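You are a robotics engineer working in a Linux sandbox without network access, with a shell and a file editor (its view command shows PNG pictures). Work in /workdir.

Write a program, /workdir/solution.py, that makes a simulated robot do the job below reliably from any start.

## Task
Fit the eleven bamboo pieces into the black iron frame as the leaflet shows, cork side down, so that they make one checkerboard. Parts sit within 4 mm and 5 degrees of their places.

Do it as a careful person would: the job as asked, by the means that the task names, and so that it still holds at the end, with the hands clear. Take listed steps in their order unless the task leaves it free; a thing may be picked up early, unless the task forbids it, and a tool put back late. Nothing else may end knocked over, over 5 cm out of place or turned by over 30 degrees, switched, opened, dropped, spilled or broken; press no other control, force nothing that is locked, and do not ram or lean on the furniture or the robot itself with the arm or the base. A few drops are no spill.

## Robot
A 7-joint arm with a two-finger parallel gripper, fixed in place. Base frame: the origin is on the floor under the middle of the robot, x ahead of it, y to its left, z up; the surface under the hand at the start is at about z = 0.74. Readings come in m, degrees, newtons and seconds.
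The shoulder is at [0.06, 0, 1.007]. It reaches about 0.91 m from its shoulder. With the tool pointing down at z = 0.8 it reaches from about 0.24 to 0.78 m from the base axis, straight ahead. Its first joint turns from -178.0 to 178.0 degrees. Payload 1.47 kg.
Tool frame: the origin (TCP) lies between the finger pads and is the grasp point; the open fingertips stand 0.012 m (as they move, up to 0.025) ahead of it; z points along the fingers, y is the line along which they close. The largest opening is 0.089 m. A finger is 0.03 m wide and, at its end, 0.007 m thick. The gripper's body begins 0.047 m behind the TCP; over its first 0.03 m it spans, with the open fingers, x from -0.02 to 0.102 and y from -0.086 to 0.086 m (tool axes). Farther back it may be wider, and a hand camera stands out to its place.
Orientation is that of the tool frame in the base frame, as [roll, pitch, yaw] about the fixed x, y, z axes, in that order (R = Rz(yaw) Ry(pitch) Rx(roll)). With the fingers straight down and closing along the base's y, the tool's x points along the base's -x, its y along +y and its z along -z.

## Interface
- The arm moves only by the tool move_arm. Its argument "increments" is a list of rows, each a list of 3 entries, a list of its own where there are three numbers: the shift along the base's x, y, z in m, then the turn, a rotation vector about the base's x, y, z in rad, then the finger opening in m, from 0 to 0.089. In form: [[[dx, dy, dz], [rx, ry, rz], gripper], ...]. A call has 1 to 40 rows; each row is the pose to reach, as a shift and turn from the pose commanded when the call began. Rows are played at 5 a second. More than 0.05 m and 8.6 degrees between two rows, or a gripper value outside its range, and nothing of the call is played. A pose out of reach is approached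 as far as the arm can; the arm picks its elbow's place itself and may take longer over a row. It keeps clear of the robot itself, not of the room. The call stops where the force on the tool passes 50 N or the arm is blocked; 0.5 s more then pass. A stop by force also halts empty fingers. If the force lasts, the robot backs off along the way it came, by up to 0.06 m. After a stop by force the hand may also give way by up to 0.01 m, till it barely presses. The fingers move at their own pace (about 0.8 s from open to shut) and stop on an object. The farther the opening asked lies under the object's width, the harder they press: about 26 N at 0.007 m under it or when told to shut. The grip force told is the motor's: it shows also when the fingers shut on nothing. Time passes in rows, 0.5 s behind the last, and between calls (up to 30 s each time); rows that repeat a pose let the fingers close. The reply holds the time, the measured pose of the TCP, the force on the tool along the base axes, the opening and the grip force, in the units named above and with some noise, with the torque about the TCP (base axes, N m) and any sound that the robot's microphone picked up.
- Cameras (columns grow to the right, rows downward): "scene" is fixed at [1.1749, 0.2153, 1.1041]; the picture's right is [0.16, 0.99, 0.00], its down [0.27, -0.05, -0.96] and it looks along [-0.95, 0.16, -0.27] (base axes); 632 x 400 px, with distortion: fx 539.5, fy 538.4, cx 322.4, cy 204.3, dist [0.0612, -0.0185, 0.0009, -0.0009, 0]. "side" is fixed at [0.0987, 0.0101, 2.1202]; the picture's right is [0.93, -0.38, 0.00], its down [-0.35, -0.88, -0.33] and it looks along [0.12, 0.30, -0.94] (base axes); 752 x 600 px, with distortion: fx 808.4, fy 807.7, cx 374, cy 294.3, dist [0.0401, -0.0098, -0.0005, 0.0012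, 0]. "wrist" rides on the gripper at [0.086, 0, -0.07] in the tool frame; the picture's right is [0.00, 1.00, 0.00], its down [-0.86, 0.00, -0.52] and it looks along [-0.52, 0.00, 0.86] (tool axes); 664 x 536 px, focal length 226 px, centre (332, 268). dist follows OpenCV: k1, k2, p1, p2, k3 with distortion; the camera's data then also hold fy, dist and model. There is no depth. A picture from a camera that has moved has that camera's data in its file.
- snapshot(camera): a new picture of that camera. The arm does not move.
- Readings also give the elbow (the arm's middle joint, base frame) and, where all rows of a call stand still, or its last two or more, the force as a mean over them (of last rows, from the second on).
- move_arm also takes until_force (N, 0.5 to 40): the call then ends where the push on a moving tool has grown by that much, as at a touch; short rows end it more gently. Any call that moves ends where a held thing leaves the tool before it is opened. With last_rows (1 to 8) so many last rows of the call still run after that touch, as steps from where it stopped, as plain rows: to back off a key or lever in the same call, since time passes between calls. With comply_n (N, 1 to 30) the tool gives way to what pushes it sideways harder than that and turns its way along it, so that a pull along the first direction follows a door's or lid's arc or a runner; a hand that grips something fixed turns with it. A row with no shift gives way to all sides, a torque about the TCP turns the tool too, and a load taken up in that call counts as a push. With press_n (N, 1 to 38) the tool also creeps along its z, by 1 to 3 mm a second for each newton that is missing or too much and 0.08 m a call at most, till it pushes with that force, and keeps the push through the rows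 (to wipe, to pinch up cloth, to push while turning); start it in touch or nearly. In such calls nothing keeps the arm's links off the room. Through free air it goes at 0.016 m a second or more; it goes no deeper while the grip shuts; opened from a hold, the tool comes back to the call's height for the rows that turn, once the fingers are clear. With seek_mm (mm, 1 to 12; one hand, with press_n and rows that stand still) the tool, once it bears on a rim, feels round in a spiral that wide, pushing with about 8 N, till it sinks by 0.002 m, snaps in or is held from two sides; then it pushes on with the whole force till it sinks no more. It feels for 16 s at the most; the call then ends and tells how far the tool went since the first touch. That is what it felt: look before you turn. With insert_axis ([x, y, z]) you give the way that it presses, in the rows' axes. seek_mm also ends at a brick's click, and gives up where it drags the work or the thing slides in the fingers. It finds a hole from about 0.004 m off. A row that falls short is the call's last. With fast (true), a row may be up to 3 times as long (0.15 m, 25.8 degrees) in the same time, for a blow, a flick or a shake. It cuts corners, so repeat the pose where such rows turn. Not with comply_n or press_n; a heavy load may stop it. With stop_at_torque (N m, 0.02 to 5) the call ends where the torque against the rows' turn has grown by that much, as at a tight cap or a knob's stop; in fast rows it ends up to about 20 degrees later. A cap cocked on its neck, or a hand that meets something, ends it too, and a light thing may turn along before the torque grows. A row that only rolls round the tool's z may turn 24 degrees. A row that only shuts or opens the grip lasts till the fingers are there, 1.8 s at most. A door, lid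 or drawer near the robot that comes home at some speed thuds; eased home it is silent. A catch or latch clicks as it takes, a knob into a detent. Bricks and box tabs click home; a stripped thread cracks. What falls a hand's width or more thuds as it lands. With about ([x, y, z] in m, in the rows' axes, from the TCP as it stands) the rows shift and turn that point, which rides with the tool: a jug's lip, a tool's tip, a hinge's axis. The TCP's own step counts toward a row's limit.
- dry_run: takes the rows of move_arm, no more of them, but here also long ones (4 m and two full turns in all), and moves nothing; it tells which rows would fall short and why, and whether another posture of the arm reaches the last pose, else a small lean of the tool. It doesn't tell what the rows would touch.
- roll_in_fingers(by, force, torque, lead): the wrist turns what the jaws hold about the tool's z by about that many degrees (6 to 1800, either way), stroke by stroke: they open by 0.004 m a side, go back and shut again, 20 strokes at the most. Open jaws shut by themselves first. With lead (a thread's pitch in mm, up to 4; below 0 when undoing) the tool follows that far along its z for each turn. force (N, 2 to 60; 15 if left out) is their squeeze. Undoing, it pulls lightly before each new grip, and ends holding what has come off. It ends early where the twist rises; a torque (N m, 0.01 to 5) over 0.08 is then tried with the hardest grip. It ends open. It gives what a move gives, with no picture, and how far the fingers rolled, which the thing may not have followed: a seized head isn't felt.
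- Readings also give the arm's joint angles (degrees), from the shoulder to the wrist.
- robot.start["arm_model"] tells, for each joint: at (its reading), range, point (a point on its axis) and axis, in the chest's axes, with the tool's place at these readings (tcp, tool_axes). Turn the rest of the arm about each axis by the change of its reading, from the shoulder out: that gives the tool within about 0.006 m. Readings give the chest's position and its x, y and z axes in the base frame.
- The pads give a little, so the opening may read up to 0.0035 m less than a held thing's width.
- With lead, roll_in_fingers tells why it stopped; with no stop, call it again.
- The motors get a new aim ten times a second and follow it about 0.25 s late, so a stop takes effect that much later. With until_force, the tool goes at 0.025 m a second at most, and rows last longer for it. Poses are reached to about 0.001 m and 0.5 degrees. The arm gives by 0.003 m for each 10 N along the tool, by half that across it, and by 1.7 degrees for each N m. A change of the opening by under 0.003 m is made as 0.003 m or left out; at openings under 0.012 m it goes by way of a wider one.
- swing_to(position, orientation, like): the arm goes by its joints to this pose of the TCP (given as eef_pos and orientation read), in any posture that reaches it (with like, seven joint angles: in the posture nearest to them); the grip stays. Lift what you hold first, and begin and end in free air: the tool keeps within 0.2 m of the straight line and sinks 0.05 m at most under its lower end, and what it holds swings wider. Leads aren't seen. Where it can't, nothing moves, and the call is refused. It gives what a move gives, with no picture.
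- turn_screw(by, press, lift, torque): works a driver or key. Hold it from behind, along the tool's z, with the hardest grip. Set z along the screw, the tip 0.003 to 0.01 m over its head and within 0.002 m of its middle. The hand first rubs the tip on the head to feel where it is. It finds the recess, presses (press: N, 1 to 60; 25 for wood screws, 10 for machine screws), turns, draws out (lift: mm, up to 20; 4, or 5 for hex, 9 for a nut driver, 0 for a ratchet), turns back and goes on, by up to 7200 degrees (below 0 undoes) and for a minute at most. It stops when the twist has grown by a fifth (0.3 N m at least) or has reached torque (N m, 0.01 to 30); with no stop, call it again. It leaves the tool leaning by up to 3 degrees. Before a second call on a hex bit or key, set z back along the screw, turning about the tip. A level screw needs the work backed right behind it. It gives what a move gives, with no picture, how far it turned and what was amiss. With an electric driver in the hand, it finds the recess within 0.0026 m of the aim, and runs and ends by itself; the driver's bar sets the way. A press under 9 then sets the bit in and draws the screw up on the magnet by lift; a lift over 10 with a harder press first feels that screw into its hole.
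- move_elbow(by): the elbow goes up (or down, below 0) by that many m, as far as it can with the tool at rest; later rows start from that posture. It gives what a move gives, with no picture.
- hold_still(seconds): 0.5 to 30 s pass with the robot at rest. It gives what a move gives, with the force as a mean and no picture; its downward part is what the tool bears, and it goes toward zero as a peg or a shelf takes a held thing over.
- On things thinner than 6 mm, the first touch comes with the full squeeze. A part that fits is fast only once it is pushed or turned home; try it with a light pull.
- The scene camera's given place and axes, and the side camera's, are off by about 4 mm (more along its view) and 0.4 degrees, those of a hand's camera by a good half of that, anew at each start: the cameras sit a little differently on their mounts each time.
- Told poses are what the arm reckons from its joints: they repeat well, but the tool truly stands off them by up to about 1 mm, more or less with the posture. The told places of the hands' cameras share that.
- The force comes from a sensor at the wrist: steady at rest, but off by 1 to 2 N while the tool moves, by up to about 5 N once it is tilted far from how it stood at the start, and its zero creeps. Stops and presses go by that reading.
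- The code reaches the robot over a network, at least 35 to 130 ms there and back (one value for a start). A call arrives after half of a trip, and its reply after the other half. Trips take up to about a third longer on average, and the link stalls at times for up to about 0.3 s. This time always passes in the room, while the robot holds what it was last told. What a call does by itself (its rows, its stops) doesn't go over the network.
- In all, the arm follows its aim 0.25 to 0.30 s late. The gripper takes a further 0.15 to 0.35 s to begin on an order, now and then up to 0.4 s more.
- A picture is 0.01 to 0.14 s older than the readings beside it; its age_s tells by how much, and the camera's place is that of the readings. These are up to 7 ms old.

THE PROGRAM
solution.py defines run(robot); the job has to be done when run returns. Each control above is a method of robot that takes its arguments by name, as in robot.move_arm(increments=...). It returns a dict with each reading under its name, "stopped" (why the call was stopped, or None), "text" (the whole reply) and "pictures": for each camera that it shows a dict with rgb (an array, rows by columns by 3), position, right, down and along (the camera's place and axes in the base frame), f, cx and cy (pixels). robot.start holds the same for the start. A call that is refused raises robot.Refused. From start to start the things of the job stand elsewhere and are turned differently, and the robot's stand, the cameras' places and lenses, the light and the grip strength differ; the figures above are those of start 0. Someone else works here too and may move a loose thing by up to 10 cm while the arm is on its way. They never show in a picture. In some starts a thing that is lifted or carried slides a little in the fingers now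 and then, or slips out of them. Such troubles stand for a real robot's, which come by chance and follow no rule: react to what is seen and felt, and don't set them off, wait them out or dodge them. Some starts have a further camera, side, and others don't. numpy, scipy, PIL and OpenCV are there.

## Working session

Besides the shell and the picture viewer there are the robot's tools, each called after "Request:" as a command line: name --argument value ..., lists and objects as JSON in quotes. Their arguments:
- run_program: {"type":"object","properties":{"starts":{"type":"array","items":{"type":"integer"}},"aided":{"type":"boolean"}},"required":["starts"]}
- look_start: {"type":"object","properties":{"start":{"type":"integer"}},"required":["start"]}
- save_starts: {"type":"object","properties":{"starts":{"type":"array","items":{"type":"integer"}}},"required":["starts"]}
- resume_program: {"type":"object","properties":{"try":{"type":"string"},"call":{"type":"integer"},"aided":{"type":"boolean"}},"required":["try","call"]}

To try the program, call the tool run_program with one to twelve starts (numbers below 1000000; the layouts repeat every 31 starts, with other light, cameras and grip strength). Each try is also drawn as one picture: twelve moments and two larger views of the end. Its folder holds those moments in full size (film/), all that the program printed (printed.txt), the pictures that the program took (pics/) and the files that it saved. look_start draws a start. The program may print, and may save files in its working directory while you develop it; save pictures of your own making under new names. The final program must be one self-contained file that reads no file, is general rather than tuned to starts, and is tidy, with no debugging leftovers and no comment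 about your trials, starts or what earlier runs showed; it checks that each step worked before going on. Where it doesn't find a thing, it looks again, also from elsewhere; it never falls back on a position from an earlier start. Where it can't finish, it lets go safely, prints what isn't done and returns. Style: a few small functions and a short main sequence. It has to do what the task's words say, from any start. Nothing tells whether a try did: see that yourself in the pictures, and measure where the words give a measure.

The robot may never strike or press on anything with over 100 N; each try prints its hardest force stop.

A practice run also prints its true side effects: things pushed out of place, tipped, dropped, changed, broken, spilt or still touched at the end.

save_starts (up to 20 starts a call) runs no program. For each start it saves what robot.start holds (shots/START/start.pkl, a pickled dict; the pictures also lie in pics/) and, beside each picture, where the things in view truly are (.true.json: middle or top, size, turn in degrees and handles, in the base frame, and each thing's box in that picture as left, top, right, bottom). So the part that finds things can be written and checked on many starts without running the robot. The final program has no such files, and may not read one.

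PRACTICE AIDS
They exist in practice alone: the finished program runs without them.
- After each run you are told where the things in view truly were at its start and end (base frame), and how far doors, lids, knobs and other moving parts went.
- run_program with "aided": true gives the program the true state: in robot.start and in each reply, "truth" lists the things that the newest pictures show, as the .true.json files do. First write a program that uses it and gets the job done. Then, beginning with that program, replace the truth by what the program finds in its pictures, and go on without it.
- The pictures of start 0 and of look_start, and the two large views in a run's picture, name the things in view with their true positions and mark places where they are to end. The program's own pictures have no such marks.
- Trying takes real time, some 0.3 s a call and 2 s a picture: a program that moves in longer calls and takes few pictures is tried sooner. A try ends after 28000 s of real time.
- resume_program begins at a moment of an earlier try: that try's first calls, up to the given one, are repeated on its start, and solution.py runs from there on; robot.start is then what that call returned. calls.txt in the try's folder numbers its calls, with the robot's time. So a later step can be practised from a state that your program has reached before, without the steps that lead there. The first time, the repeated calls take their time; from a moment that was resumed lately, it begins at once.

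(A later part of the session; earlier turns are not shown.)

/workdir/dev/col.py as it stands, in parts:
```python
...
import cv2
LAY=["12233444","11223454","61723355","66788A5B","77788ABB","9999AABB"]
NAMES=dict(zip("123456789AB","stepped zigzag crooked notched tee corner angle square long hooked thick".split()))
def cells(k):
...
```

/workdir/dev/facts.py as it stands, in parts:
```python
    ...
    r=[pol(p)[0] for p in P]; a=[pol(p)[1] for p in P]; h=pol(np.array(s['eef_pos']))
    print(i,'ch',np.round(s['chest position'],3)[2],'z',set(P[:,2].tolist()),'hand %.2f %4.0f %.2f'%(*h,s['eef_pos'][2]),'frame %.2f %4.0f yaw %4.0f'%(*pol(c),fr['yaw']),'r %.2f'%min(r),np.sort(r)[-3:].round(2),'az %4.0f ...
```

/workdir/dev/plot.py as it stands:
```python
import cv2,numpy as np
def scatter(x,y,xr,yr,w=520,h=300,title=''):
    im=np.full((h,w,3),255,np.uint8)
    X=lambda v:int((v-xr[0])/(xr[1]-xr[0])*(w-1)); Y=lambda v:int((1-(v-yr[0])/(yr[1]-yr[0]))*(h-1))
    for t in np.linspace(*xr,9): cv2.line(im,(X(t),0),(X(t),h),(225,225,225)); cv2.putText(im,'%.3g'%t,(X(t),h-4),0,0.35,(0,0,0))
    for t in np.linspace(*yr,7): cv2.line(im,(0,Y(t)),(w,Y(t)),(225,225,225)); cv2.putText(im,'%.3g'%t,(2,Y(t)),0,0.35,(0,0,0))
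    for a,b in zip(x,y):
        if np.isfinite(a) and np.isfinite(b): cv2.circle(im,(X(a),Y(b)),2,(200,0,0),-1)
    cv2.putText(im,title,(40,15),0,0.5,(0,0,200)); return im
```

View /workdir/dev/g.png

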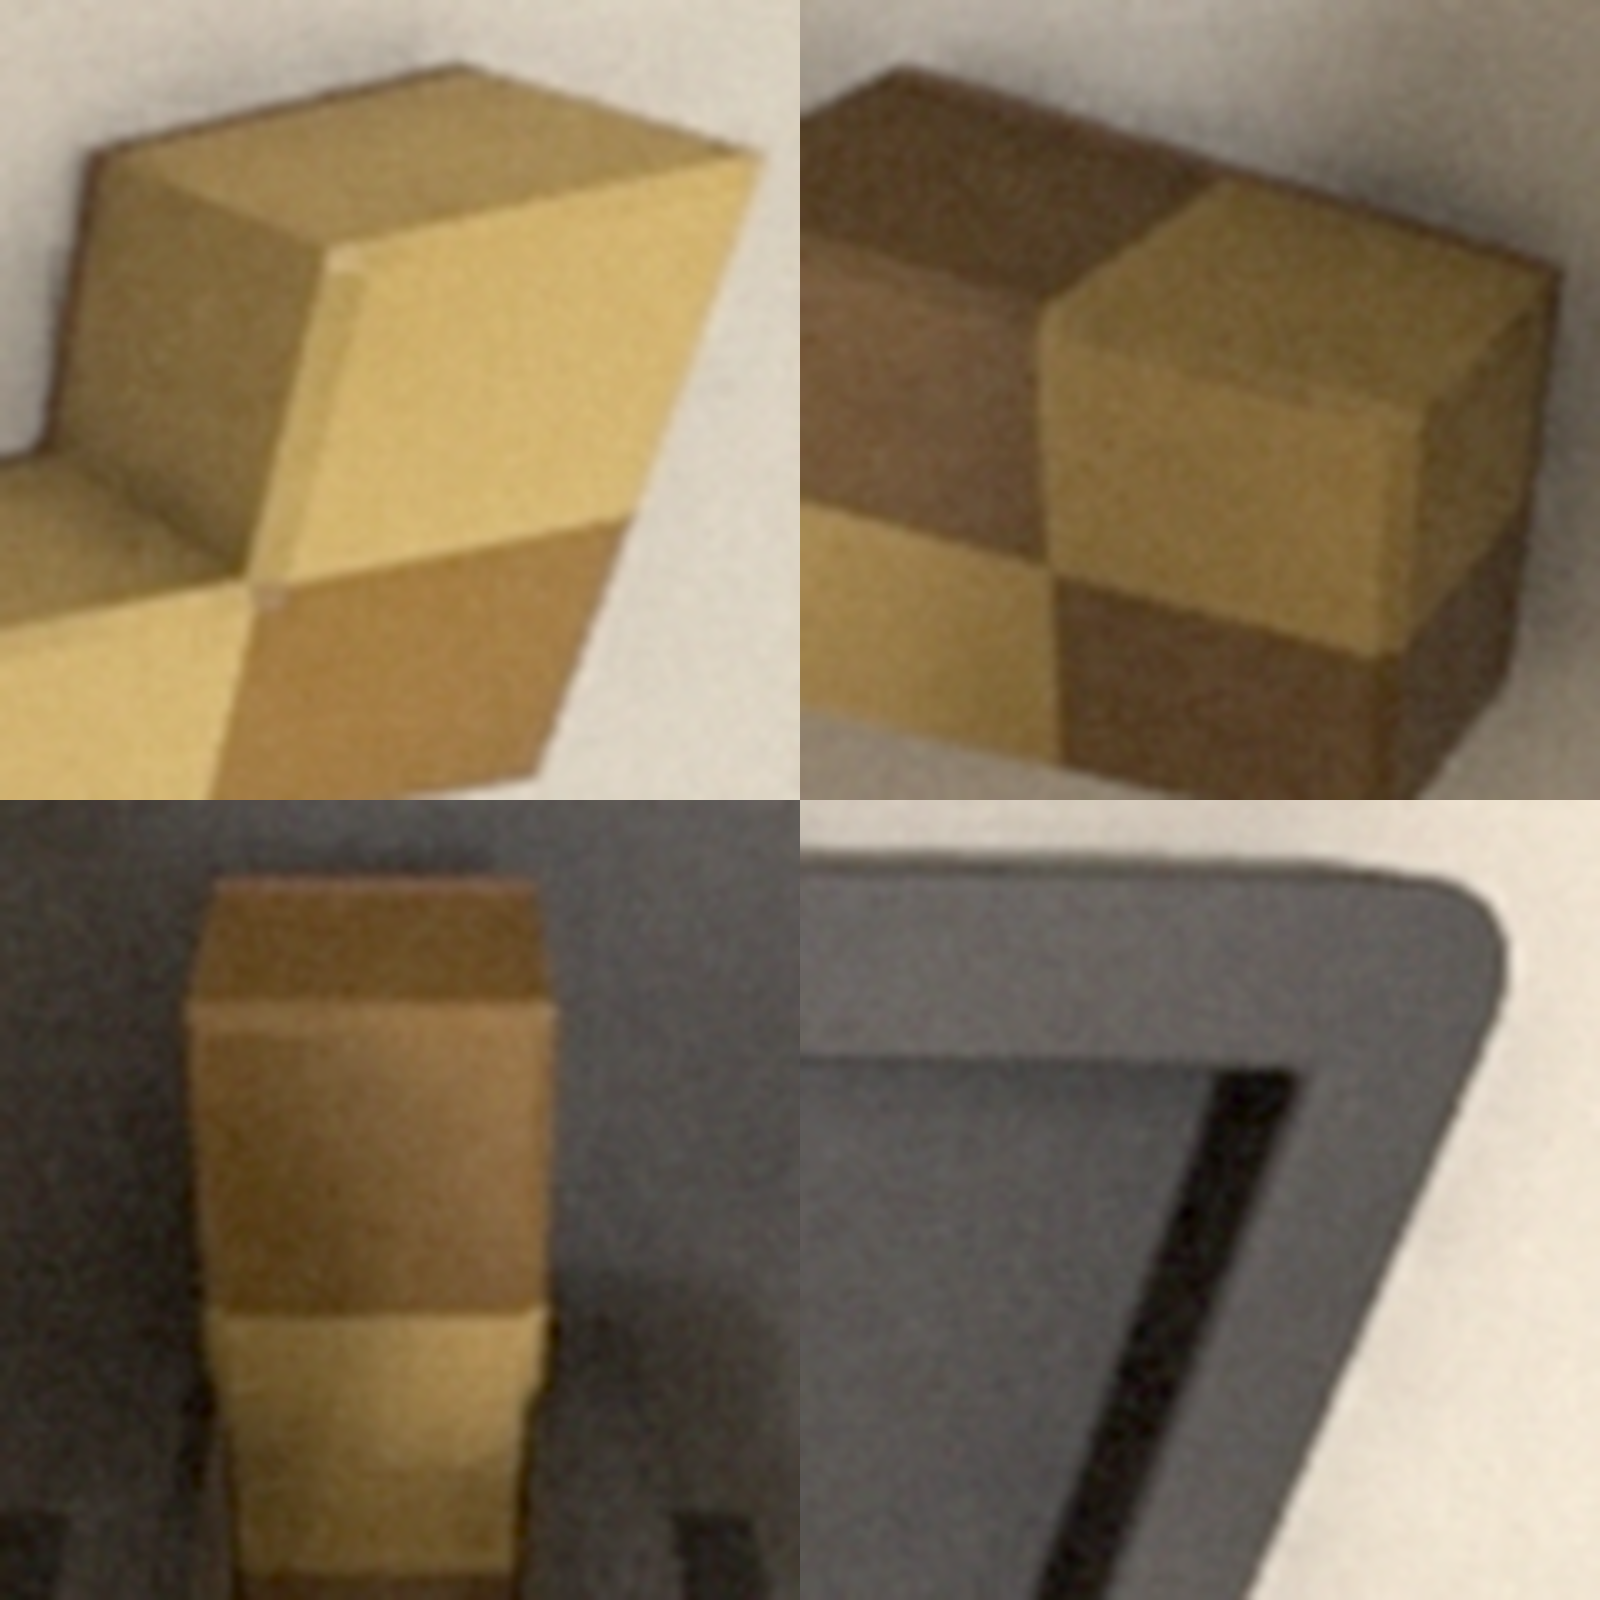

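```bash
cd /workdir/dev
cat > vis.py <<'E'
from dataclasses import dataclass, field
import cv2
import numpy as np
from scipy.spatial.transform import Rotation

LAYOUT = ("12233444", "11223454", "61723355", "66788A5B", "77788ABB", "9999AABB")
NAMES = dict(zip("123456789AB", "stepped zigzag crooked notched tee corner angle square long hooked thick".split()))
MM, DEG = 0.001, np.pi / 180
TABLE, PITCH, INSET, HEIGHT, BEVEL = 0.74, 0.021, 0.0005, 0.020, 0.001
FLOOR, RIM = 0.008, 0.0165
OUTER = np.array([0.0955, 0.0745]); ROUND = 0.006; FBEV = 0.0
BACK, LIGHT, DARK, IRON, HAND = range(5)

def rigid(xyz=(0, 0, 0), turn=(0, 0, 0)):
    pose = np.eye(4)
    pose[:3, :3], pose[:3, 3] = Rotation.from_rotvec(turn).as_matrix(), xyz
    return pose

def apply(pose, points):
    return points @ pose[:3, :3].T + pose[:3, 3]

def box(low, high):
    return np.array([[x, y, z] for x in (low[0], high[0]) for y in (low[1], high[1]) for z in (low[2], high[2])])

@dataclass(eq=False)
class Thing:
    name: str
    blocks: list
    tones: list
    pose: np.ndarray = None
    slot: np.ndarray = None
    cells: np.ndarray = None

def make_piece(key):
    grid = [(c, -r) for r, row in enumerate(LAYOUT) for c, mark in enumerate(row) if mark == key]
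    middle = (np.min(grid, 0) + np.max(grid, 0)) / 2
    blocks, cells = [], []
    for x, y in grid:
        bare = np.array([[(x - 1, y) not in grid, (x, y - 1) not in grid], [-((x + 1, y) not in grid), -((x, y + 1) not in grid)]])
        low, high = ((x, y) - middle + [[-0.5], [0.5]]) * PITCH + bare * INSET
        top_low, top_high = np.array([low, high]) + bare * BEVEL
        blocks.append(np.vstack([box([*low, 0], [*high, HEIGHT - BEVEL]), box([*top_low, 0], [*top_high, HEIGHT])[1::2]]))
        cells.append([low, high])
    slot = rigid([*(middle - (3.5, -2.5)) * PITCH, FLOOR])
    return Thing(NAMES[key], blocks, [LIGHT if (x + y) % 2 else DARK for x, y in grid], slot=slot, cells=np.array(cells))

def make_frame():
    arc = np.arange(16) // 4 * 90 * DEG + np.arange(16) % 4 * 30 * DEG
    side = np.repeat([[1, 1], [-1, 1], [-1, -1], [1, -1]], 4, axis=0)
    rings = [np.c_[side * (OUTER - ROUND) + (ROUND - cut) * np.c_[np.cos(arc), np.sin(arc)], np.full(16, z)] for z, cut in ((0, 0), (RIM - FBEV, 0), (RIM, FBEV))]
    return Thing("frame", [np.vstack(rings)], [IRON])

def fingertip(width):
    return np.interp(width, [0, 0.02, 0.041, 0.062, 0.089], [0.0243, 0.0251, 0.0239, 0.0206, 0.012])

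def hand_blocks(width):
    tip, half = fingertip(width), width / 2
    finger = np.vstack([box([-0.016, half - 0.001, tip - 0.03], [0.016, half + 0.009, tip + 0.001]),
                        box([-0.02, half - 0.001, tip - 0.06], [0.018, half + 0.018, tip - 0.035])])
    link = np.vstack([box([-0.02, half - 0.003, tip - 0.06], [0.02, half + 0.02, tip - 0.035]), box([-0.02, 0.0, -0.06], [0.025, 0.075, -0.045])])
    return [finger, link, finger * [1, -1, 1], link * [1, -1, 1]]

class View:
    def __init__(self, picture, tool=None, width=None):
        self.rgb = picture["rgb"].astype(np.float32)
        self.focal, self.centre = picture["f"], np.array([picture["cx"], picture["cy"]]) - 0.5
        self.pose = np.eye(4)
        self.pose[:3] = np.column_stack([picture[k] for k in ("right", "down", "along", "position")])
        self.tool, self.width = tool, width

    def project(self, points):
        local = (points - self.pose[:3, 3]) @ self.pose[:3, :3]
        return self.centre + self.focal * local[..., :2] / np.maximum(local[..., 2:], 0.005)

    def hand_mask(self):
        mask = np.zeros(self.rgb.shape[:2], np.uint8)
        for block in hand_blocks(self.width):
            fill(mask, self.project(apply(self.tool, block)), 1)
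        mask[420:] = 1
        return mask > 0

def fill(image, points, value):
    cv2.fillConvexPoly(image, cv2.convexHull(np.round(points * 16).astype(np.int32)), value, shift=4)

def stack(view, things):
    """Blocks of the things in the order in which they cover one another."""
    blocks = [(n, apply(t.pose, b), tone) for n, t in enumerate(things) for b, tone in zip(t.blocks, t.tones)]
    def cover(block):
        middle = block[1].mean(0)
        return block[2] != IRON, round((middle[2] - TABLE) / HEIGHT - 0.7), -np.linalg.norm(middle - view.pose[:3, 3])
    return sorted(blocks, key=cover)

def peek(image, uv):
    u, v = np.round(uv).astype(int).T
    return image[v.clip(0, image.shape[0] - 1), u.clip(0, image.shape[1] - 1)]

def outline(view, things, step=5.0):
    blocks = stack(view, things)
    order = np.zeros(view.rgb.shape[:2], np.uint8)
    rows = []
    for rank, (owner, corners, tone) in enumerate(blocks, 1):
        if ((corners - view.pose[:3, 3]) @ view.pose[:3, 2]).min() < 0.01:
            continue
        uv = view.project(corners)
        fill(order, uv, rank)
        hull = cv2.convexHull(uv.astype(np.float32), returnPoints=False)[:, 0]
        for a, b in zip(hull, np.roll(hull, -1)):
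            length = np.linalg.norm(uv[b] - uv[a])
            if length < 9: continue
            count = int(min((length - 8) // step + 1, 60))
            share = np.linspace(4 / length, 1 - 4 / length, count + 2)[1:-1, None]
            along = (uv[b] - uv[a]) / length
            rows.append(np.c_[corners[a] + share * (corners[b] - corners[a]), np.tile([along[1], -along[0], rank, owner], (count, 1))])
    rows = np.vstack(rows)
    points, normal, rank, owner = rows[:, :3], rows[:, 3:5], rows[:, 5].astype(int), rows[:, 6].astype(int)
    order[view.hand_mask()] = 255
    order[:3] = order[:, :3] = order[:, -3:] = 255
    tones = np.full(256, HAND); tones[:len(blocks) + 1] = [BACK] + [b[2] for b in blocks]
    owners = np.full(256, -1); owners[1:len(blocks) + 1] = [b[0] for b in blocks]
    uv = view.project(points)
    inner, near, far = (peek(order, uv + d * normal) for d in (-2.5, 2, 4))
    keep = (inner == rank) & (near == far) & (near < rank) & (tones[near] != tones[rank])
    bottom = np.array([t.pose[2, 3] for t in things])[owner]
    kind = np.where(tones[rank] == IRON, np.where(points[:, 2] - bottom < 0.005, 1, 0), np.where(points[:, 2] - bottom < 0.006, 2, np.where(owners[near] == owner, 3, 4)))
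    return points[keep], normal[keep], owner[keep], kind[keep], tones[rank][keep], tones[near][keep]

def edge_offsets(view, uv, normal, reach):
    across = np.arange(-reach - 2.5, reach + 2.6, 0.5)
    tangent = normal[:, ::-1] * [1, -1]
    profile = 0
    for shift in (-2, -1, 0, 1, 2):
        grid = (uv[:, None] + shift * tangent[:, None] + across[:, None] * normal[:, None]).astype(np.float32)
        profile = profile + cv2.remap(view.rgb, grid, None, cv2.INTER_LINEAR) / 5
    slope = (profile[:, 4:] - profile[:, :-4]) + 2 * (profile[:, 3:-1] - profile[:, 1:-3])
    size = np.linalg.norm(slope, axis=2)
    contrast = np.linalg.norm(slope / (profile[:, 2:-2] + 10), axis=2)
    across = across[2:-2]
    peak = (size[:, 1:-1] >= size[:, :-2]) & (size[:, 1:-1] > size[:, 2:])
    merit = peak * contrast[:, 1:-1] / (1 + (across[1:-1] / reach) ** 2)
    at, n = merit.argmax(1) + 1, np.arange(len(uv))
    before, top, after = size[n, at - 1], size[n, at], size[n, at + 1]
    offset = across[at] + 0.25 * (before - after) / np.minimum(before - 2 * top + after, -1e-6)
    return np.where(merit.max(1) > 0, offset, 0), merit.max(1)

def refine(views, things, give, eye_give=None, reaches=(6, 4, 2, 1.5), kinds=(0,1,3,4), log=None):
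    stiff = 1 / np.concatenate([*give, np.full(6, 1e-7) if eye_give is None else eye_give]) ** 2
    moved = np.zeros(len(stiff))
    for reach in reaches:
        rows, misses, weights, info = [], [], [], []
        for vi, view in enumerate(views):
            points, normal, owner, kind, ti, to = outline(view, things)
            if not len(points): continue
            uv = view.project(points)
            miss, merit = edge_offsets(view, uv, normal, reach)
            pull = np.stack([((view.project(points + d) - uv) * normal).sum(1) for d in np.eye(3) * 1e-5], 1) * 1e5
            row = np.zeros((len(points), len(things) + 1, 6))
            origins = np.array([t.pose[:3, 3] for t in things])[owner]
            row[np.arange(len(points)), owner] = np.c_[pull, np.cross(points - origins, pull)]
            axes = view.pose[:3, :3]
            row[:, -1] = -np.c_[pull @ axes, np.cross(points - view.pose[:3, 3], pull) @ axes]
            rows.append(row.reshape(len(points), -1)); misses.append(miss); weights.append(np.minimum(merit, 1) ** 2 * np.isin(kind, kinds))
            info.append(np.c_[np.full(len(uv), vi), uv, normal, owner, kind, ti, to, merit, np.linalg.norm(pull, axis=1), pull[:, 2]])
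        rows, misses, weights = np.vstack(rows), np.concatenate(misses), np.concatenate(weights)
        step = np.zeros(len(stiff))
        for scale in reach * np.array([1, 0.5, 0.3, 0.2]):
            w = weights / (1 + ((misses - rows @ step) / scale) ** 2) / 1.0 ** 2
            step = np.linalg.solve((rows.T * w) @ rows + np.diag(stiff), rows.T @ (w * misses) - stiff * moved)
        moved += step
        for thing, part in zip(things, step.reshape(-1, 6)):
            thing.pose[:3, :3] = Rotation.from_rotvec(part[3:]).as_matrix() @ thing.pose[:3, :3]
            thing.pose[:3, 3] += part[:3]
        for view in views:
            view.pose = view.pose @ rigid(step[-6:-3], step[-3:])
    if log is not None: log.append(np.c_[np.vstack(info), misses - rows @ step])
    return moved.reshape(-1, 6)
E
cat > t1.py <<'E'
import pickle,sys,time,vis
from vis import *
def world(truth):
    th={t['name']:t for t in truth}; out=[]
    if 'iron frame' in th:
        t=th['iron frame']; f=make_frame(); f.pose=rigid([*t['centre'][:2],TABLE],[0,0,t['yaw']*DEG])@rigid([0,-.022,0]); out.append(f)
    for k,n in NAMES.items():
        t=th.get(n+' bamboo piece')
        if t: p=make_piece(k); p.pose=rigid([*t['centre'][:2],TABLE],[0,0,t['yaw']*DEG]); out.append(p)
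    return out
def draw(views,L,name,sc=2):
    ims=[]
    for vi,v in enumerate(views):
        im=cv2.resize((255*(v.rgb[:,:,::-1]/255)**.7).astype('u1'),None,fx=sc,fy=sc,interpolation=cv2.INTER_CUBIC)
        m=cv2.resize(v.hand_mask().astype('u1'),None,fx=sc,fy=sc,interpolation=0); cv2.drawContours(im,cv2.findContours(m,0,1)[0],-1,(255,0,255),1)
        for r in L[L[:,0]==vi]:
            p=(r[1:3]+.5)*sc-.5; c=(0,255,0) if abs(r[-1])<.5 and r[9]>.3 else (0,0,255)
            cv2.line(im,tuple(np.round(p*16).astype(int)),tuple(np.round((p+r[3:5]*r[-1]*sc*4)*16).astype(int)),c,1,cv2.LINE_AA,4)
        ims.append(im[:450*sc])
    while len(ims)%2: ims.append(ims[0]*0)
    cv2.imwrite(name,np.vstack([np.hstack(ims[k:k+2]) for k in range(0,len(ims),2)]))
LY=np.array([5*MM,5*MM,1e-6,1e-6,1e-6,3*DEG]); EYE=np.array([3*MM]*3+[.3*DEG]*3)
def load(i,sel=slice(3,8)):
    log=pickle.load(open(f'../runs/008_start{i}/log.pkl','rb'))[sel]
    views=[View(p,T,w) for tag,T,w,p,tr in log]
    return views,world(sum([l[4] for l in log],[]))
if __name__=='__main__':
  for i in map(int,sys.argv[1:]):
    views,things=load(i); L=[]; t=time.time()
    m=refine(views,things,[LY]*len(things),EYE,(10,8,6,4,2,1.5),log=L); L=L[0]
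    print(i,'%.1fs'%(time.time()-t),'eye',(m[-1,:3]/MM).round(2),(m[-1,3:]/DEG).round(2),'mean move',(m[:-1,:2].mean(0)/MM).round(2),(m[:-1,:2].std(0)/MM).round(2),(m[:-1,5].std()/DEG).round(2))
    print('   ',[ '%d: n%d %.2f sd%.2f m%.1f'%(k,(L[:,6]==k).sum(),np.median(L[L[:,6]==k,-1]),1.48*np.median(abs(L[L[:,6]==k,-1]-np.median(L[L[:,6]==k,-1]))),np.median(L[L[:,6]==k,9])) for k in range(5) if (L[:,6]==k).any()])
  draw(views[1:],L-np.r_[1,np.zeros(L.shape[1]-1)],'g.png')
E
python t1.py 5 9 11 12 13 20 22 24 29 1
```

```text
5 0.3s eye [-0.64  0.8  -0.87] [-0.28 -0.13  0.02] mean move [-1.01 -0.25] [1.48 0.67] 0.26
    ['0: n567 -0.19 sd0.40 m3.0', '1: n55 -0.47 sd0.10 m2.6', '2: n458 -0.48 sd0.63 m1.9', '3: n371 0.04 sd0.25 m1.8', '4: n593 0.27 sd0.32 m2.0']
9 0.3s eye [-0.61 -1.03 -2.  ] [ 0.04 -0.09 -0.01] mean move [-0.14 -0.32] [1.23 0.88] 0.37
    ['0: n538 -0.12 sd0.24 m4.5', '1: n95 -0.08 sd0.32 m3.4', '2: n408 -0.37 sd0.67 m2.3', '3: n309 -0.01 sd0.21 m2.6', '4: n520 0.27 sd0.37 m2.6']
11 0.3s eye [-1.16  0.25  0.72] [ 0.2  -0.12 -0.09] mean move [-1.26 -0.17] [1.24 0.62] 0.55
    ['0: n592 -0.28 sd0.47 m3.9', '1: n52 -0.20 sd0.08 m3.1', '2: n520 -0.21 sd0.65 m2.0', '3: n418 -0.02 sd0.32 m2.2', '4: n635 0.27 sd0.40 m2.7']
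12 0.3s eye [-1.69 -1.49  3.22] [-0.06 -0.15  0.18] mean move [-0.1  -0.11] [1.3  0.84] 0.36
    ['0: n568 -0.09 sd0.30 m3.7', '1: n88 -0.01 sd0.12 m3.5', '2: n443 -0.40 sd0.65 m2.0', '3: n316 0.05 sd0.21 m2.2', '4: n525 0.23 sd0.31 m2.3']
13 0.3s eye [ 0.38 -3.3  -4.03] [-0.01  0.03 -0.2 ] mean move [-0.34  0.17] [1.21 1.08] 0.35
    ['0: n590 -0.23 sd0.37 m3.6', '1: n40 -0.95 sd0.04 m3.0', '2: n465 -0.48 sd0.63 m2.4', '3: n397 0.10 sd0.32 m2.1', '4: n580 0.18 sd0.31 m2.5']
20 0.3s eye [ 0.36 -3.57  3.12] [-0.16 -0.2   0.15] mean move [-0.32 -0.56] [0.97 1.15] 0.38
    ['0: n616 -0.10 sd0.33 m3.3', '1: n41 -0.79 sd0.07 m2.8', '2: n445 -0.36 sd0.66 m1.8', '3: n301 0.09 sd0.35 m1.9', '4: n455 0.11 sd0.33 m2.4']
22 0.3s eye [-0.53  1.44 -9.83] [-0.03  0.15 -0.35] mean move [ 0.12 -0.64] [1.21 0.94] 0.33
    ['0: n480 -0.34 sd0.41 m2.3', '1: n125 -0.01 sd0.42 m2.2', '2: n450 -0.25 sd0.78 m1.3', '3: n382 0.03 sd0.39 m1.3', '4: n592 0.15 sd0.29 m1.6']
24 0.3s eye [ 2.32 -1.15 -5.99] [-0.25  0.26 -0.11] mean move [1.1 0.4] [1.27 1.15] 0.41
    ['0: n500 -0.25 sd0.45 m3.4', '1: n121 0.04 sd1.30 m2.7', '2: n500 -0.35 sd0.62 m2.1', '3: n372 0.05 sd0.31 m2.1', '4: n534 0.15 sd0.32 m2.6']
29 0.3s eye [-1.55 -1.17 -1.22] [-0.09  0.19  0.  ] mean move [-0.61 -0.16] [1.45 0.74] 0.24
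    ['0: n510 -0.30 sd0.50 m3.6', '1: n131 -0.01 sd0.06 m3.9', '2: n443 -0.22 sd0.65 m2.1', '3: n418 0.03 sd0.22 m2.2', '4: n535 0.16 sd0.26 m2.4']
1 0.3s eye [-0.36 -0.   -4.79] [-0.13 -0.02  0.04] mean move [ 0.31 -0.06] [0.48 1.05] 0.29
    ['0: n581 -0.29 sd0.43 m3.6', '1: n40 -1.00 sd0.03 m2.9', '2: n513 -0.38 sd0.52 m2.3', '3: n437 0.06 sd0.18 m2.3', '4: n607 0.22 sd0.30 m2.7']
```

View /workdir/dev/g.png

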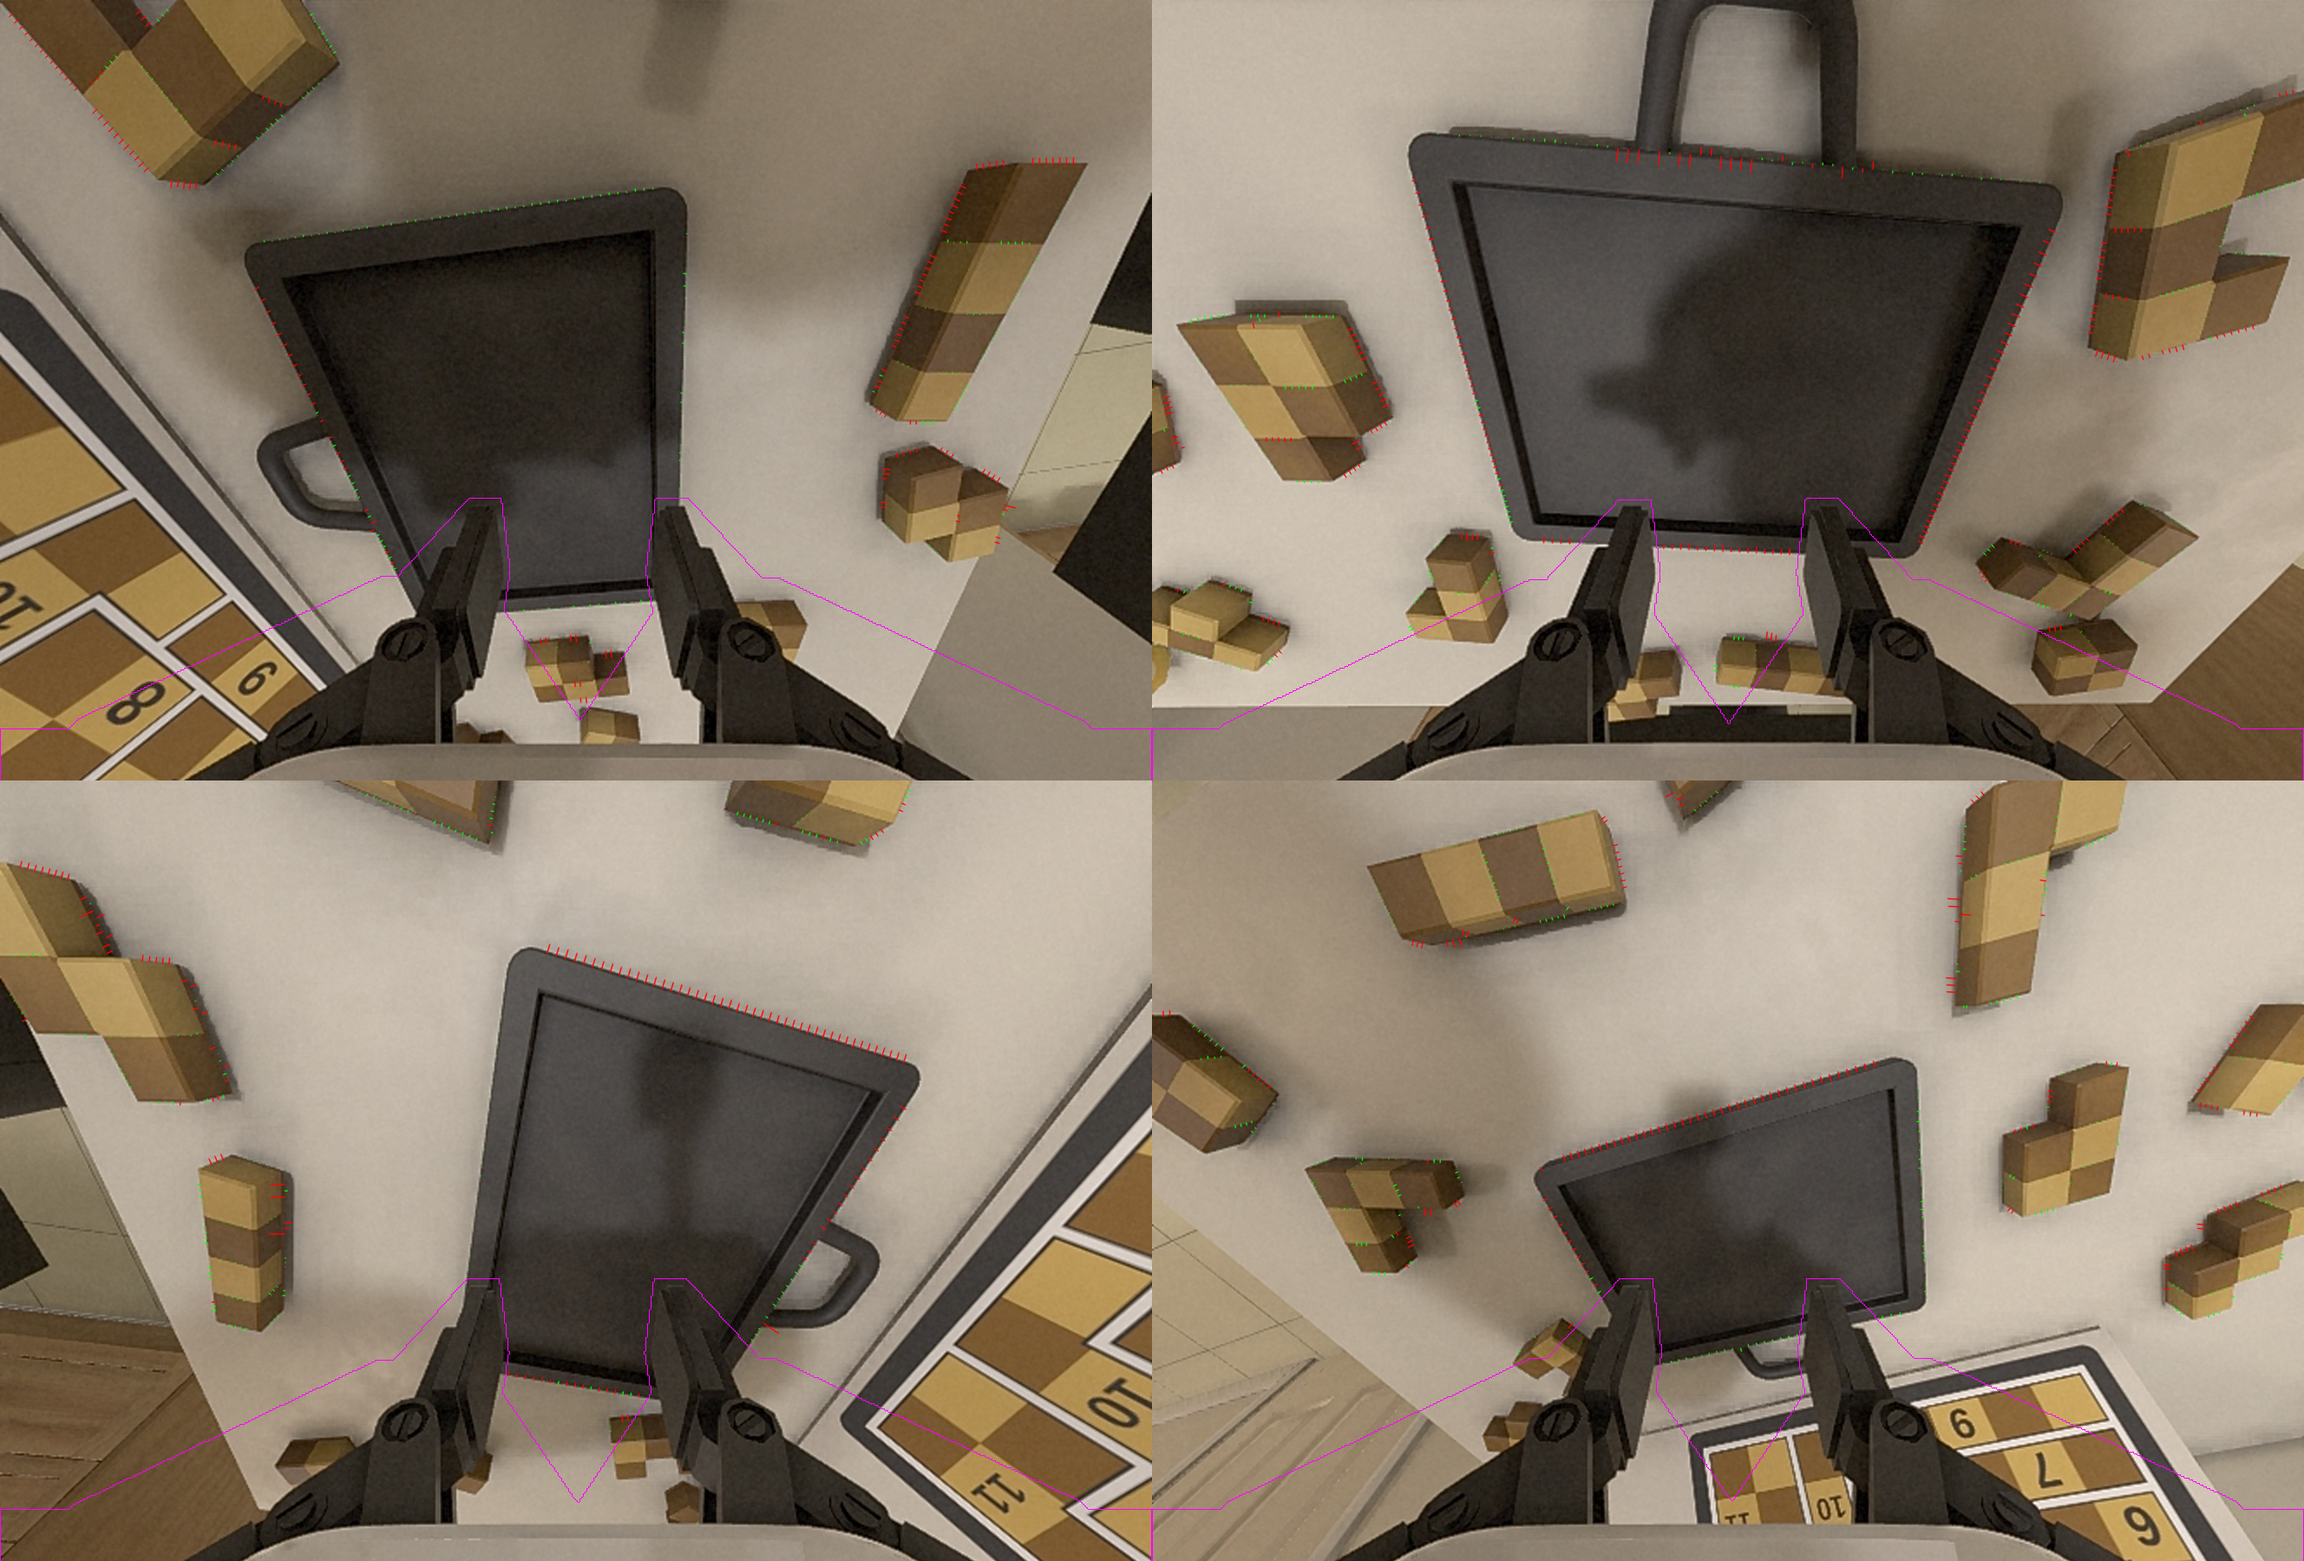

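```bash
cd /workdir/dev; cat > t2.py <<'E'
from t1 import *
import scipy.sparse as sp
from scipy.sparse.linalg import spsolve
names=['fx_out<45','fy_out<45','f_dz<45','fx_out>45','fy_out>45','f_dz>45','fbot_x','fbot_y','p_out<45','p_dz<45','p_out>45','p_dz>45','p_vert','seam_dz','seam_light','focal','cx','cy','k1','pb_out','pb_dz','sil_px']
G=len(names); RS=[];MS=[];WS=[];PR=[]; col=G; rowsall=[]; meta=[]
for i in (1,5,9,11,12,13,20,22,24,29):
    views,things=load(i,slice(3,12))
    refine(views,things,[LY]*len(things),EYE,(10,8,6,4,2))
    for v in views: refine([v],things,[np.full(6,1e-7)]*len(things),np.array([MM]*3+[.2*DEG]*3),(3,2))
    tcol=col; col+=3*len(things); PR+=[1/(2*MM),1/(2*MM),1/DEG]*len(things)
    for v in views:
        P,n,own,kind,ti,to=outline(v,things); uv=v.project(P); miss,merit=edge_offsets(v,uv,n,2)
        pull=np.stack([((v.project(P+d)-uv)*n).sum(1) for d in np.eye(3)*1e-5],1)*1e5
        org=np.array([t.pose[:3,3] for t in things])[own]
        g=np.zeros((len(P),G)); h=np.hypot(pull[:,0],pull[:,1]); steep=abs(pull[:,2])>h
        lp=(pull@things[0].pose[:3,:3]); xs=abs(lp[:,0])>abs(lp[:,1]); vert=abs(pull[:,2])<1e-3*h; hz=P[:,2]-TABLE
        pz=pull[:,2]*MM; h=h*MM
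        for k,st in ((0,~steep),(3,steep)):
            g[:,k]=h*(kind==0)*st*xs; g[:,k+1]=h*(kind==0)*st*~xs; g[:,k+2]=pz*(kind==0)*st
        g[:,6]=h*(kind==1)*xs; g[:,7]=h*(kind==1)*~xs
        for k,st in ((8,~steep),(10,steep)):
            g[:,k]=h*(kind==4)*st*~vert; g[:,k+1]=pz*(kind==4)*st*~vert
        g[:,12]=h*(kind==4)*vert; g[:,13]=pz*(kind==3); g[:,14]=(kind==3)*np.where(ti==LIGHT,1,-1)
        d=uv-v.centre; g[:,15]=(d*n).sum(1)/v.focal; g[:,16:18]=n; g[:,18]=(d*n).sum(1)*(d*d).sum(1)/v.focal**2*0.001
        b=(kind==2)&(hz<1e-4); g[:,19]=h*b; g[:,20]=pz*b; g[:,21]=np.isin(kind,(0,1,4))
        N=len(P); ar=np.arange(N); ax=v.pose[:3,:3]
        Jt=np.c_[pull[:,:2],np.cross(P-org,pull)[:,2]]; Jc=-np.c_[pull@ax,np.cross(P-v.pose[:3,3],pull)@ax]
        cols=np.c_[np.tile(np.arange(G),(N,1)),tcol+3*own[:,None]+np.arange(3),np.tile(col+np.arange(6),(N,1))]
        rowsall.append((np.c_[g,Jt,Jc],cols)); col+=6; PR+=[1/MM]*3+[1/(.15*DEG)]*3
        MS.append(miss); WS.append(np.minimum(merit,1)**2*((kind!=2)|b)*np.where(b,.1,1)); meta.append(np.c_[kind,np.full(N,i),uv])
V=np.vstack([r[0] for r in rowsall]); C=np.vstack([r[1] for r in rowsall]); m=np.concatenate(MS); W=np.concatenate(WS); meta=np.vstack(meta)
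A=sp.csr_matrix((V.ravel(),C.ravel(),np.arange(len(V)+1)*V.shape[1]),shape=(len(V),col))
for fixed in ([],[15,16,17,18],[13,15,16,17,18,21]):
    pr=np.r_[np.ones(G),PR]; pr[fixed]=1e4; x=np.zeros(col)
    for s in (1,.5,.3,.3,.3):
        w=W/(1+((m-A@x)/s)**2)/.5**2; H=(A.T@sp.diags(w)@A+sp.diags(pr**2)); x=spsolve(H.tocsc(),A.T@(w*m))
    r=m-A@x; sd=np.sqrt(np.diag(np.linalg.inv(H.toarray()))[:G])
    print(' '.join('%s=%.2f(%.2f)'%z for z in zip(names,x,sd))); print([round(1.48*np.median(abs(r[meta[:,0]==k])),3) for k in range(5)])
E
python t2.py
```

```text
fx_out<45=-0.08(0.03) fy_out<45=-0.09(0.03) f_dz<45=-2.31(0.08) fx_out>45=-0.59(0.21) fy_out>45=-0.48(0.20) f_dz>45=-1.77(0.17) fbot_x=-0.12(0.04) fbot_y=-0.38(0.03) p_out<45=0.31(0.02) p_dz<45=-1.29(0.07) p_out>45=0.05(0.07) p_dz>45=-1.05(0.09) p_vert=0.34(0.02) seam_dz=-1.07(0.07) seam_light=0.10(0.01) focal=1.19(0.09) cx=0.01(0.04) cy=0.70(0.06) k1=0.12(0.09) pb_out=0.15(0.03) pb_dz=-0.21(0.09) sil_px=-0.19(0.02)
[np.float64(0.082), np.float64(0.219), np.float64(0.288), np.float64(0.095), np.float64(0.109)]
fx_out<45=-0.05(0.03) fy_out<45=-0.08(0.03) f_dz<45=-1.91(0.07) fx_out>45=-0.38(0.20) fy_out>45=-0.28(0.20) f_dz>45=-1.50(0.16) fbot_x=-0.09(0.04) fbot_y=-0.41(0.03) p_out<45=0.28(0.01) p_dz<45=-0.89(0.07) p_out>45=0.00(0.07) p_dz>45=-0.63(0.09) p_vert=0.31(0.02) seam_dz=-0.66(0.07) seam_light=0.10(0.01) focal=0.00(0.00) cx=0.00(0.00) cy=0.00(0.00) k1=0.00(0.00) pb_out=0.16(0.03) pb_dz=0.27(0.08) sil_px=-0.13(0.02)
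[np.float64(0.083), np.float64(0.246), np.float64(0.286), np.float64(0.095), np.float64(0.11)]
fx_out<45=-0.18(0.03) fy_out<45=-0.19(0.02) f_dz<45=-1.29(0.03) fx_out>45=-0.36(0.21) fy_out>45=-0.25(0.20) f_dz>45=-1.01(0.16) fbot_x=-0.23(0.04) fbot_y=-0.59(0.03) p_out<45=0.21(0.01) p_dz<45=-0.27(0.02) p_out>45=-0.01(0.07) p_dz>45=-0.06(0.06) p_vert=0.22(0.01) seam_dz=-0.00(0.00) seam_light=0.10(0.01) focal=0.00(0.00) cx=0.00(0.00) cy=0.00(0.00) k1=-0.00(0.00) pb_out=0.16(0.03) pb_dz=0.95(0.05) sil_px=-0.00(0.00)
[np.float64(0.088), np.float64(0.277), np.float64(0.292), np.float64(0.096), np.float64(0.113)]
```

```bash
cd /workdir/dev; sed -i 's/0.74, 0.021, 0.0005, 0.020, 0.001/0.74, 0.021, 0.0003, 0.020, 0.001/; s/FLOOR, RIM = 0.008, 0.0165/FLOOR, RIM = 0.008, 0.016/; s/FBEV = 0.0$/FBEV = 0.001/' vis.py; python t2.py; cat > t3.py <<'E'
from t1 import *
from plot import scatter
out={0:[],1:[]}
for i in (1,5,9,11,12,13,20,22,24,29):
    views,things=load(i,slice(3,12))
    refine(views,things,[LY]*len(things),EYE,(10,8,6,4,2))
    F=things[0].pose
    for v in views:
        refine([v],things,[np.full(6,1e-7)]*len(things),np.array([MM]*3+[.2*DEG]*3),(3,2))
        cam=apply(np.linalg.inv(F),v.pose[:3,3]); hm=v.hand_mask()
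        for ax in (0,1):
            for sg in (-1,1):
                nom=[.084,.063][ax]; d=np.arange(-14,14,.1)*MM; s=np.linspace(-.05,.05,200)
                P=np.zeros((len(s),len(d),3)); P[...,ax]=sg*(nom+d); P[...,1-ax]=s[:,None]; P[...,2]=.015
                uv=v.project(apply(F,P)).astype('f4'); ok=(uv[...,0]>3)&(uv[...,0]<660)&(uv[...,1]>3)&(uv[...,1]<420)&~peek(hm,uv.reshape(-1,2)).reshape(uv.shape[:2]); ok=ok.all(1)
                if ok.sum()<60 or cam[2]>.185: continue
                pr=cv2.remap(v.rgb,uv,None,cv2.INTER_CUBIC)[ok].mean((0,2)); tan=(nom-sg*cam[ax])/(cam[2]-.015)
                out[ax].append((tan,np.log(pr/pr[190:220].mean())))
ims=[]
for ax in (0,1):
    im=np.full((700,280),128,'u1')
    for t,p in out[ax]:
        y=int((t+.7)*280)
        if 0<=y<696: im[y:y+4]=np.clip(160+p*130,0,255)
    im=cv2.cvtColor(cv2.resize(im,None,fx=3,fy=1.5,interpolation=0),cv2.COLOR_GRAY2BGR)
    for mm in range(-12,13,2): cv2.line(im,((mm+14)*30,0),((mm+14)*30,1050),(0,0,255) if mm==0 else (255,150,0),1); cv2.putText(im,str(mm),((mm+14)*30+2,12),0,.5,(0,0,0))
    for t in (-.5,0,.5,1,1.5): cv2.putText(im,str(t),(0,int((t+.7)*420)),0,.5,(0,255,255))
    ims.append(im)
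cv2.imwrite('g.png',np.hstack(ims))
E
python t3.py
```

```text
fx_out<45=-0.06(0.03) fy_out<45=-0.08(0.03) f_dz<45=-0.78(0.08) fx_out>45=0.45(0.21) fy_out>45=0.50(0.19) f_dz>45=-1.25(0.17) fbot_x=-0.14(0.04) fbot_y=-0.40(0.03) p_out<45=0.11(0.01) p_dz<45=-1.18(0.07) p_out>45=-0.13(0.07) p_dz>45=-0.96(0.09) p_vert=0.08(0.02) seam_dz=-0.96(0.07) seam_light=0.10(0.01) focal=0.72(0.09) cx=0.01(0.04) cy=0.42(0.06) k1=0.04(0.09) pb_out=-0.03(0.03) pb_dz=-0.06(0.09) sil_px=-0.18(0.02)
[np.float64(0.073), np.float64(0.24), np.float64(0.266), np.float64(0.075), np.float64(0.098)]
fx_out<45=-0.05(0.03) fy_out<45=-0.08(0.03) f_dz<45=-0.55(0.07) fx_out>45=0.56(0.21) fy_out>45=0.60(0.19) f_dz>45=-1.08(0.17) fbot_x=-0.13(0.04) fbot_y=-0.42(0.03) p_out<45=0.10(0.01) p_dz<45=-0.95(0.07) p_out>45=-0.16(0.07) p_dz>45=-0.72(0.09) p_vert=0.07(0.02) seam_dz=-0.73(0.07) seam_light=0.10(0.01) focal=0.00(0.00) cx=0.00(0.00) cy=0.00(0.00) k1=-0.00(0.00) pb_out=-0.02(0.03) pb_dz=0.22(0.08) sil_px=-0.14(0.02)
[np.float64(0.074), np.float64(0.259), np.float64(0.261), np.float64(0.075), np.float64(0.099)]
fx_out<45=-0.18(0.03) fy_out<45=-0.20(0.02) f_dz<45=0.13(0.03) fx_out>45=0.62(0.21) fy_out>45=0.66(0.19) f_dz>45=-0.58(0.16) fbot_x=-0.30(0.04) fbot_y=-0.61(0.03) p_out<45=0.02(0.01) p_dz<45=-0.27(0.02) p_out>45=-0.16(0.07) p_dz>45=-0.10(0.06) p_vert=-0.04(0.01) seam_dz=-0.00(0.00) seam_light=0.10(0.01) focal=0.00(0.00) cx=0.00(0.00) cy=0.00(0.00) k1=-0.00(0.00) pb_out=-0.03(0.03) pb_dz=0.95(0.05) sil_px=-0.00(0.00)
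[np.float64(0.079), np.float64(0.305), np.float64(0.268), np.float64(0.077), np.float64(0.103)]/workdir/dev/t3.py:18: RuntimeWarning: invalid value encountered in log
  out[ax].append((tan,np.log(pr/pr[190:220].mean())))
```

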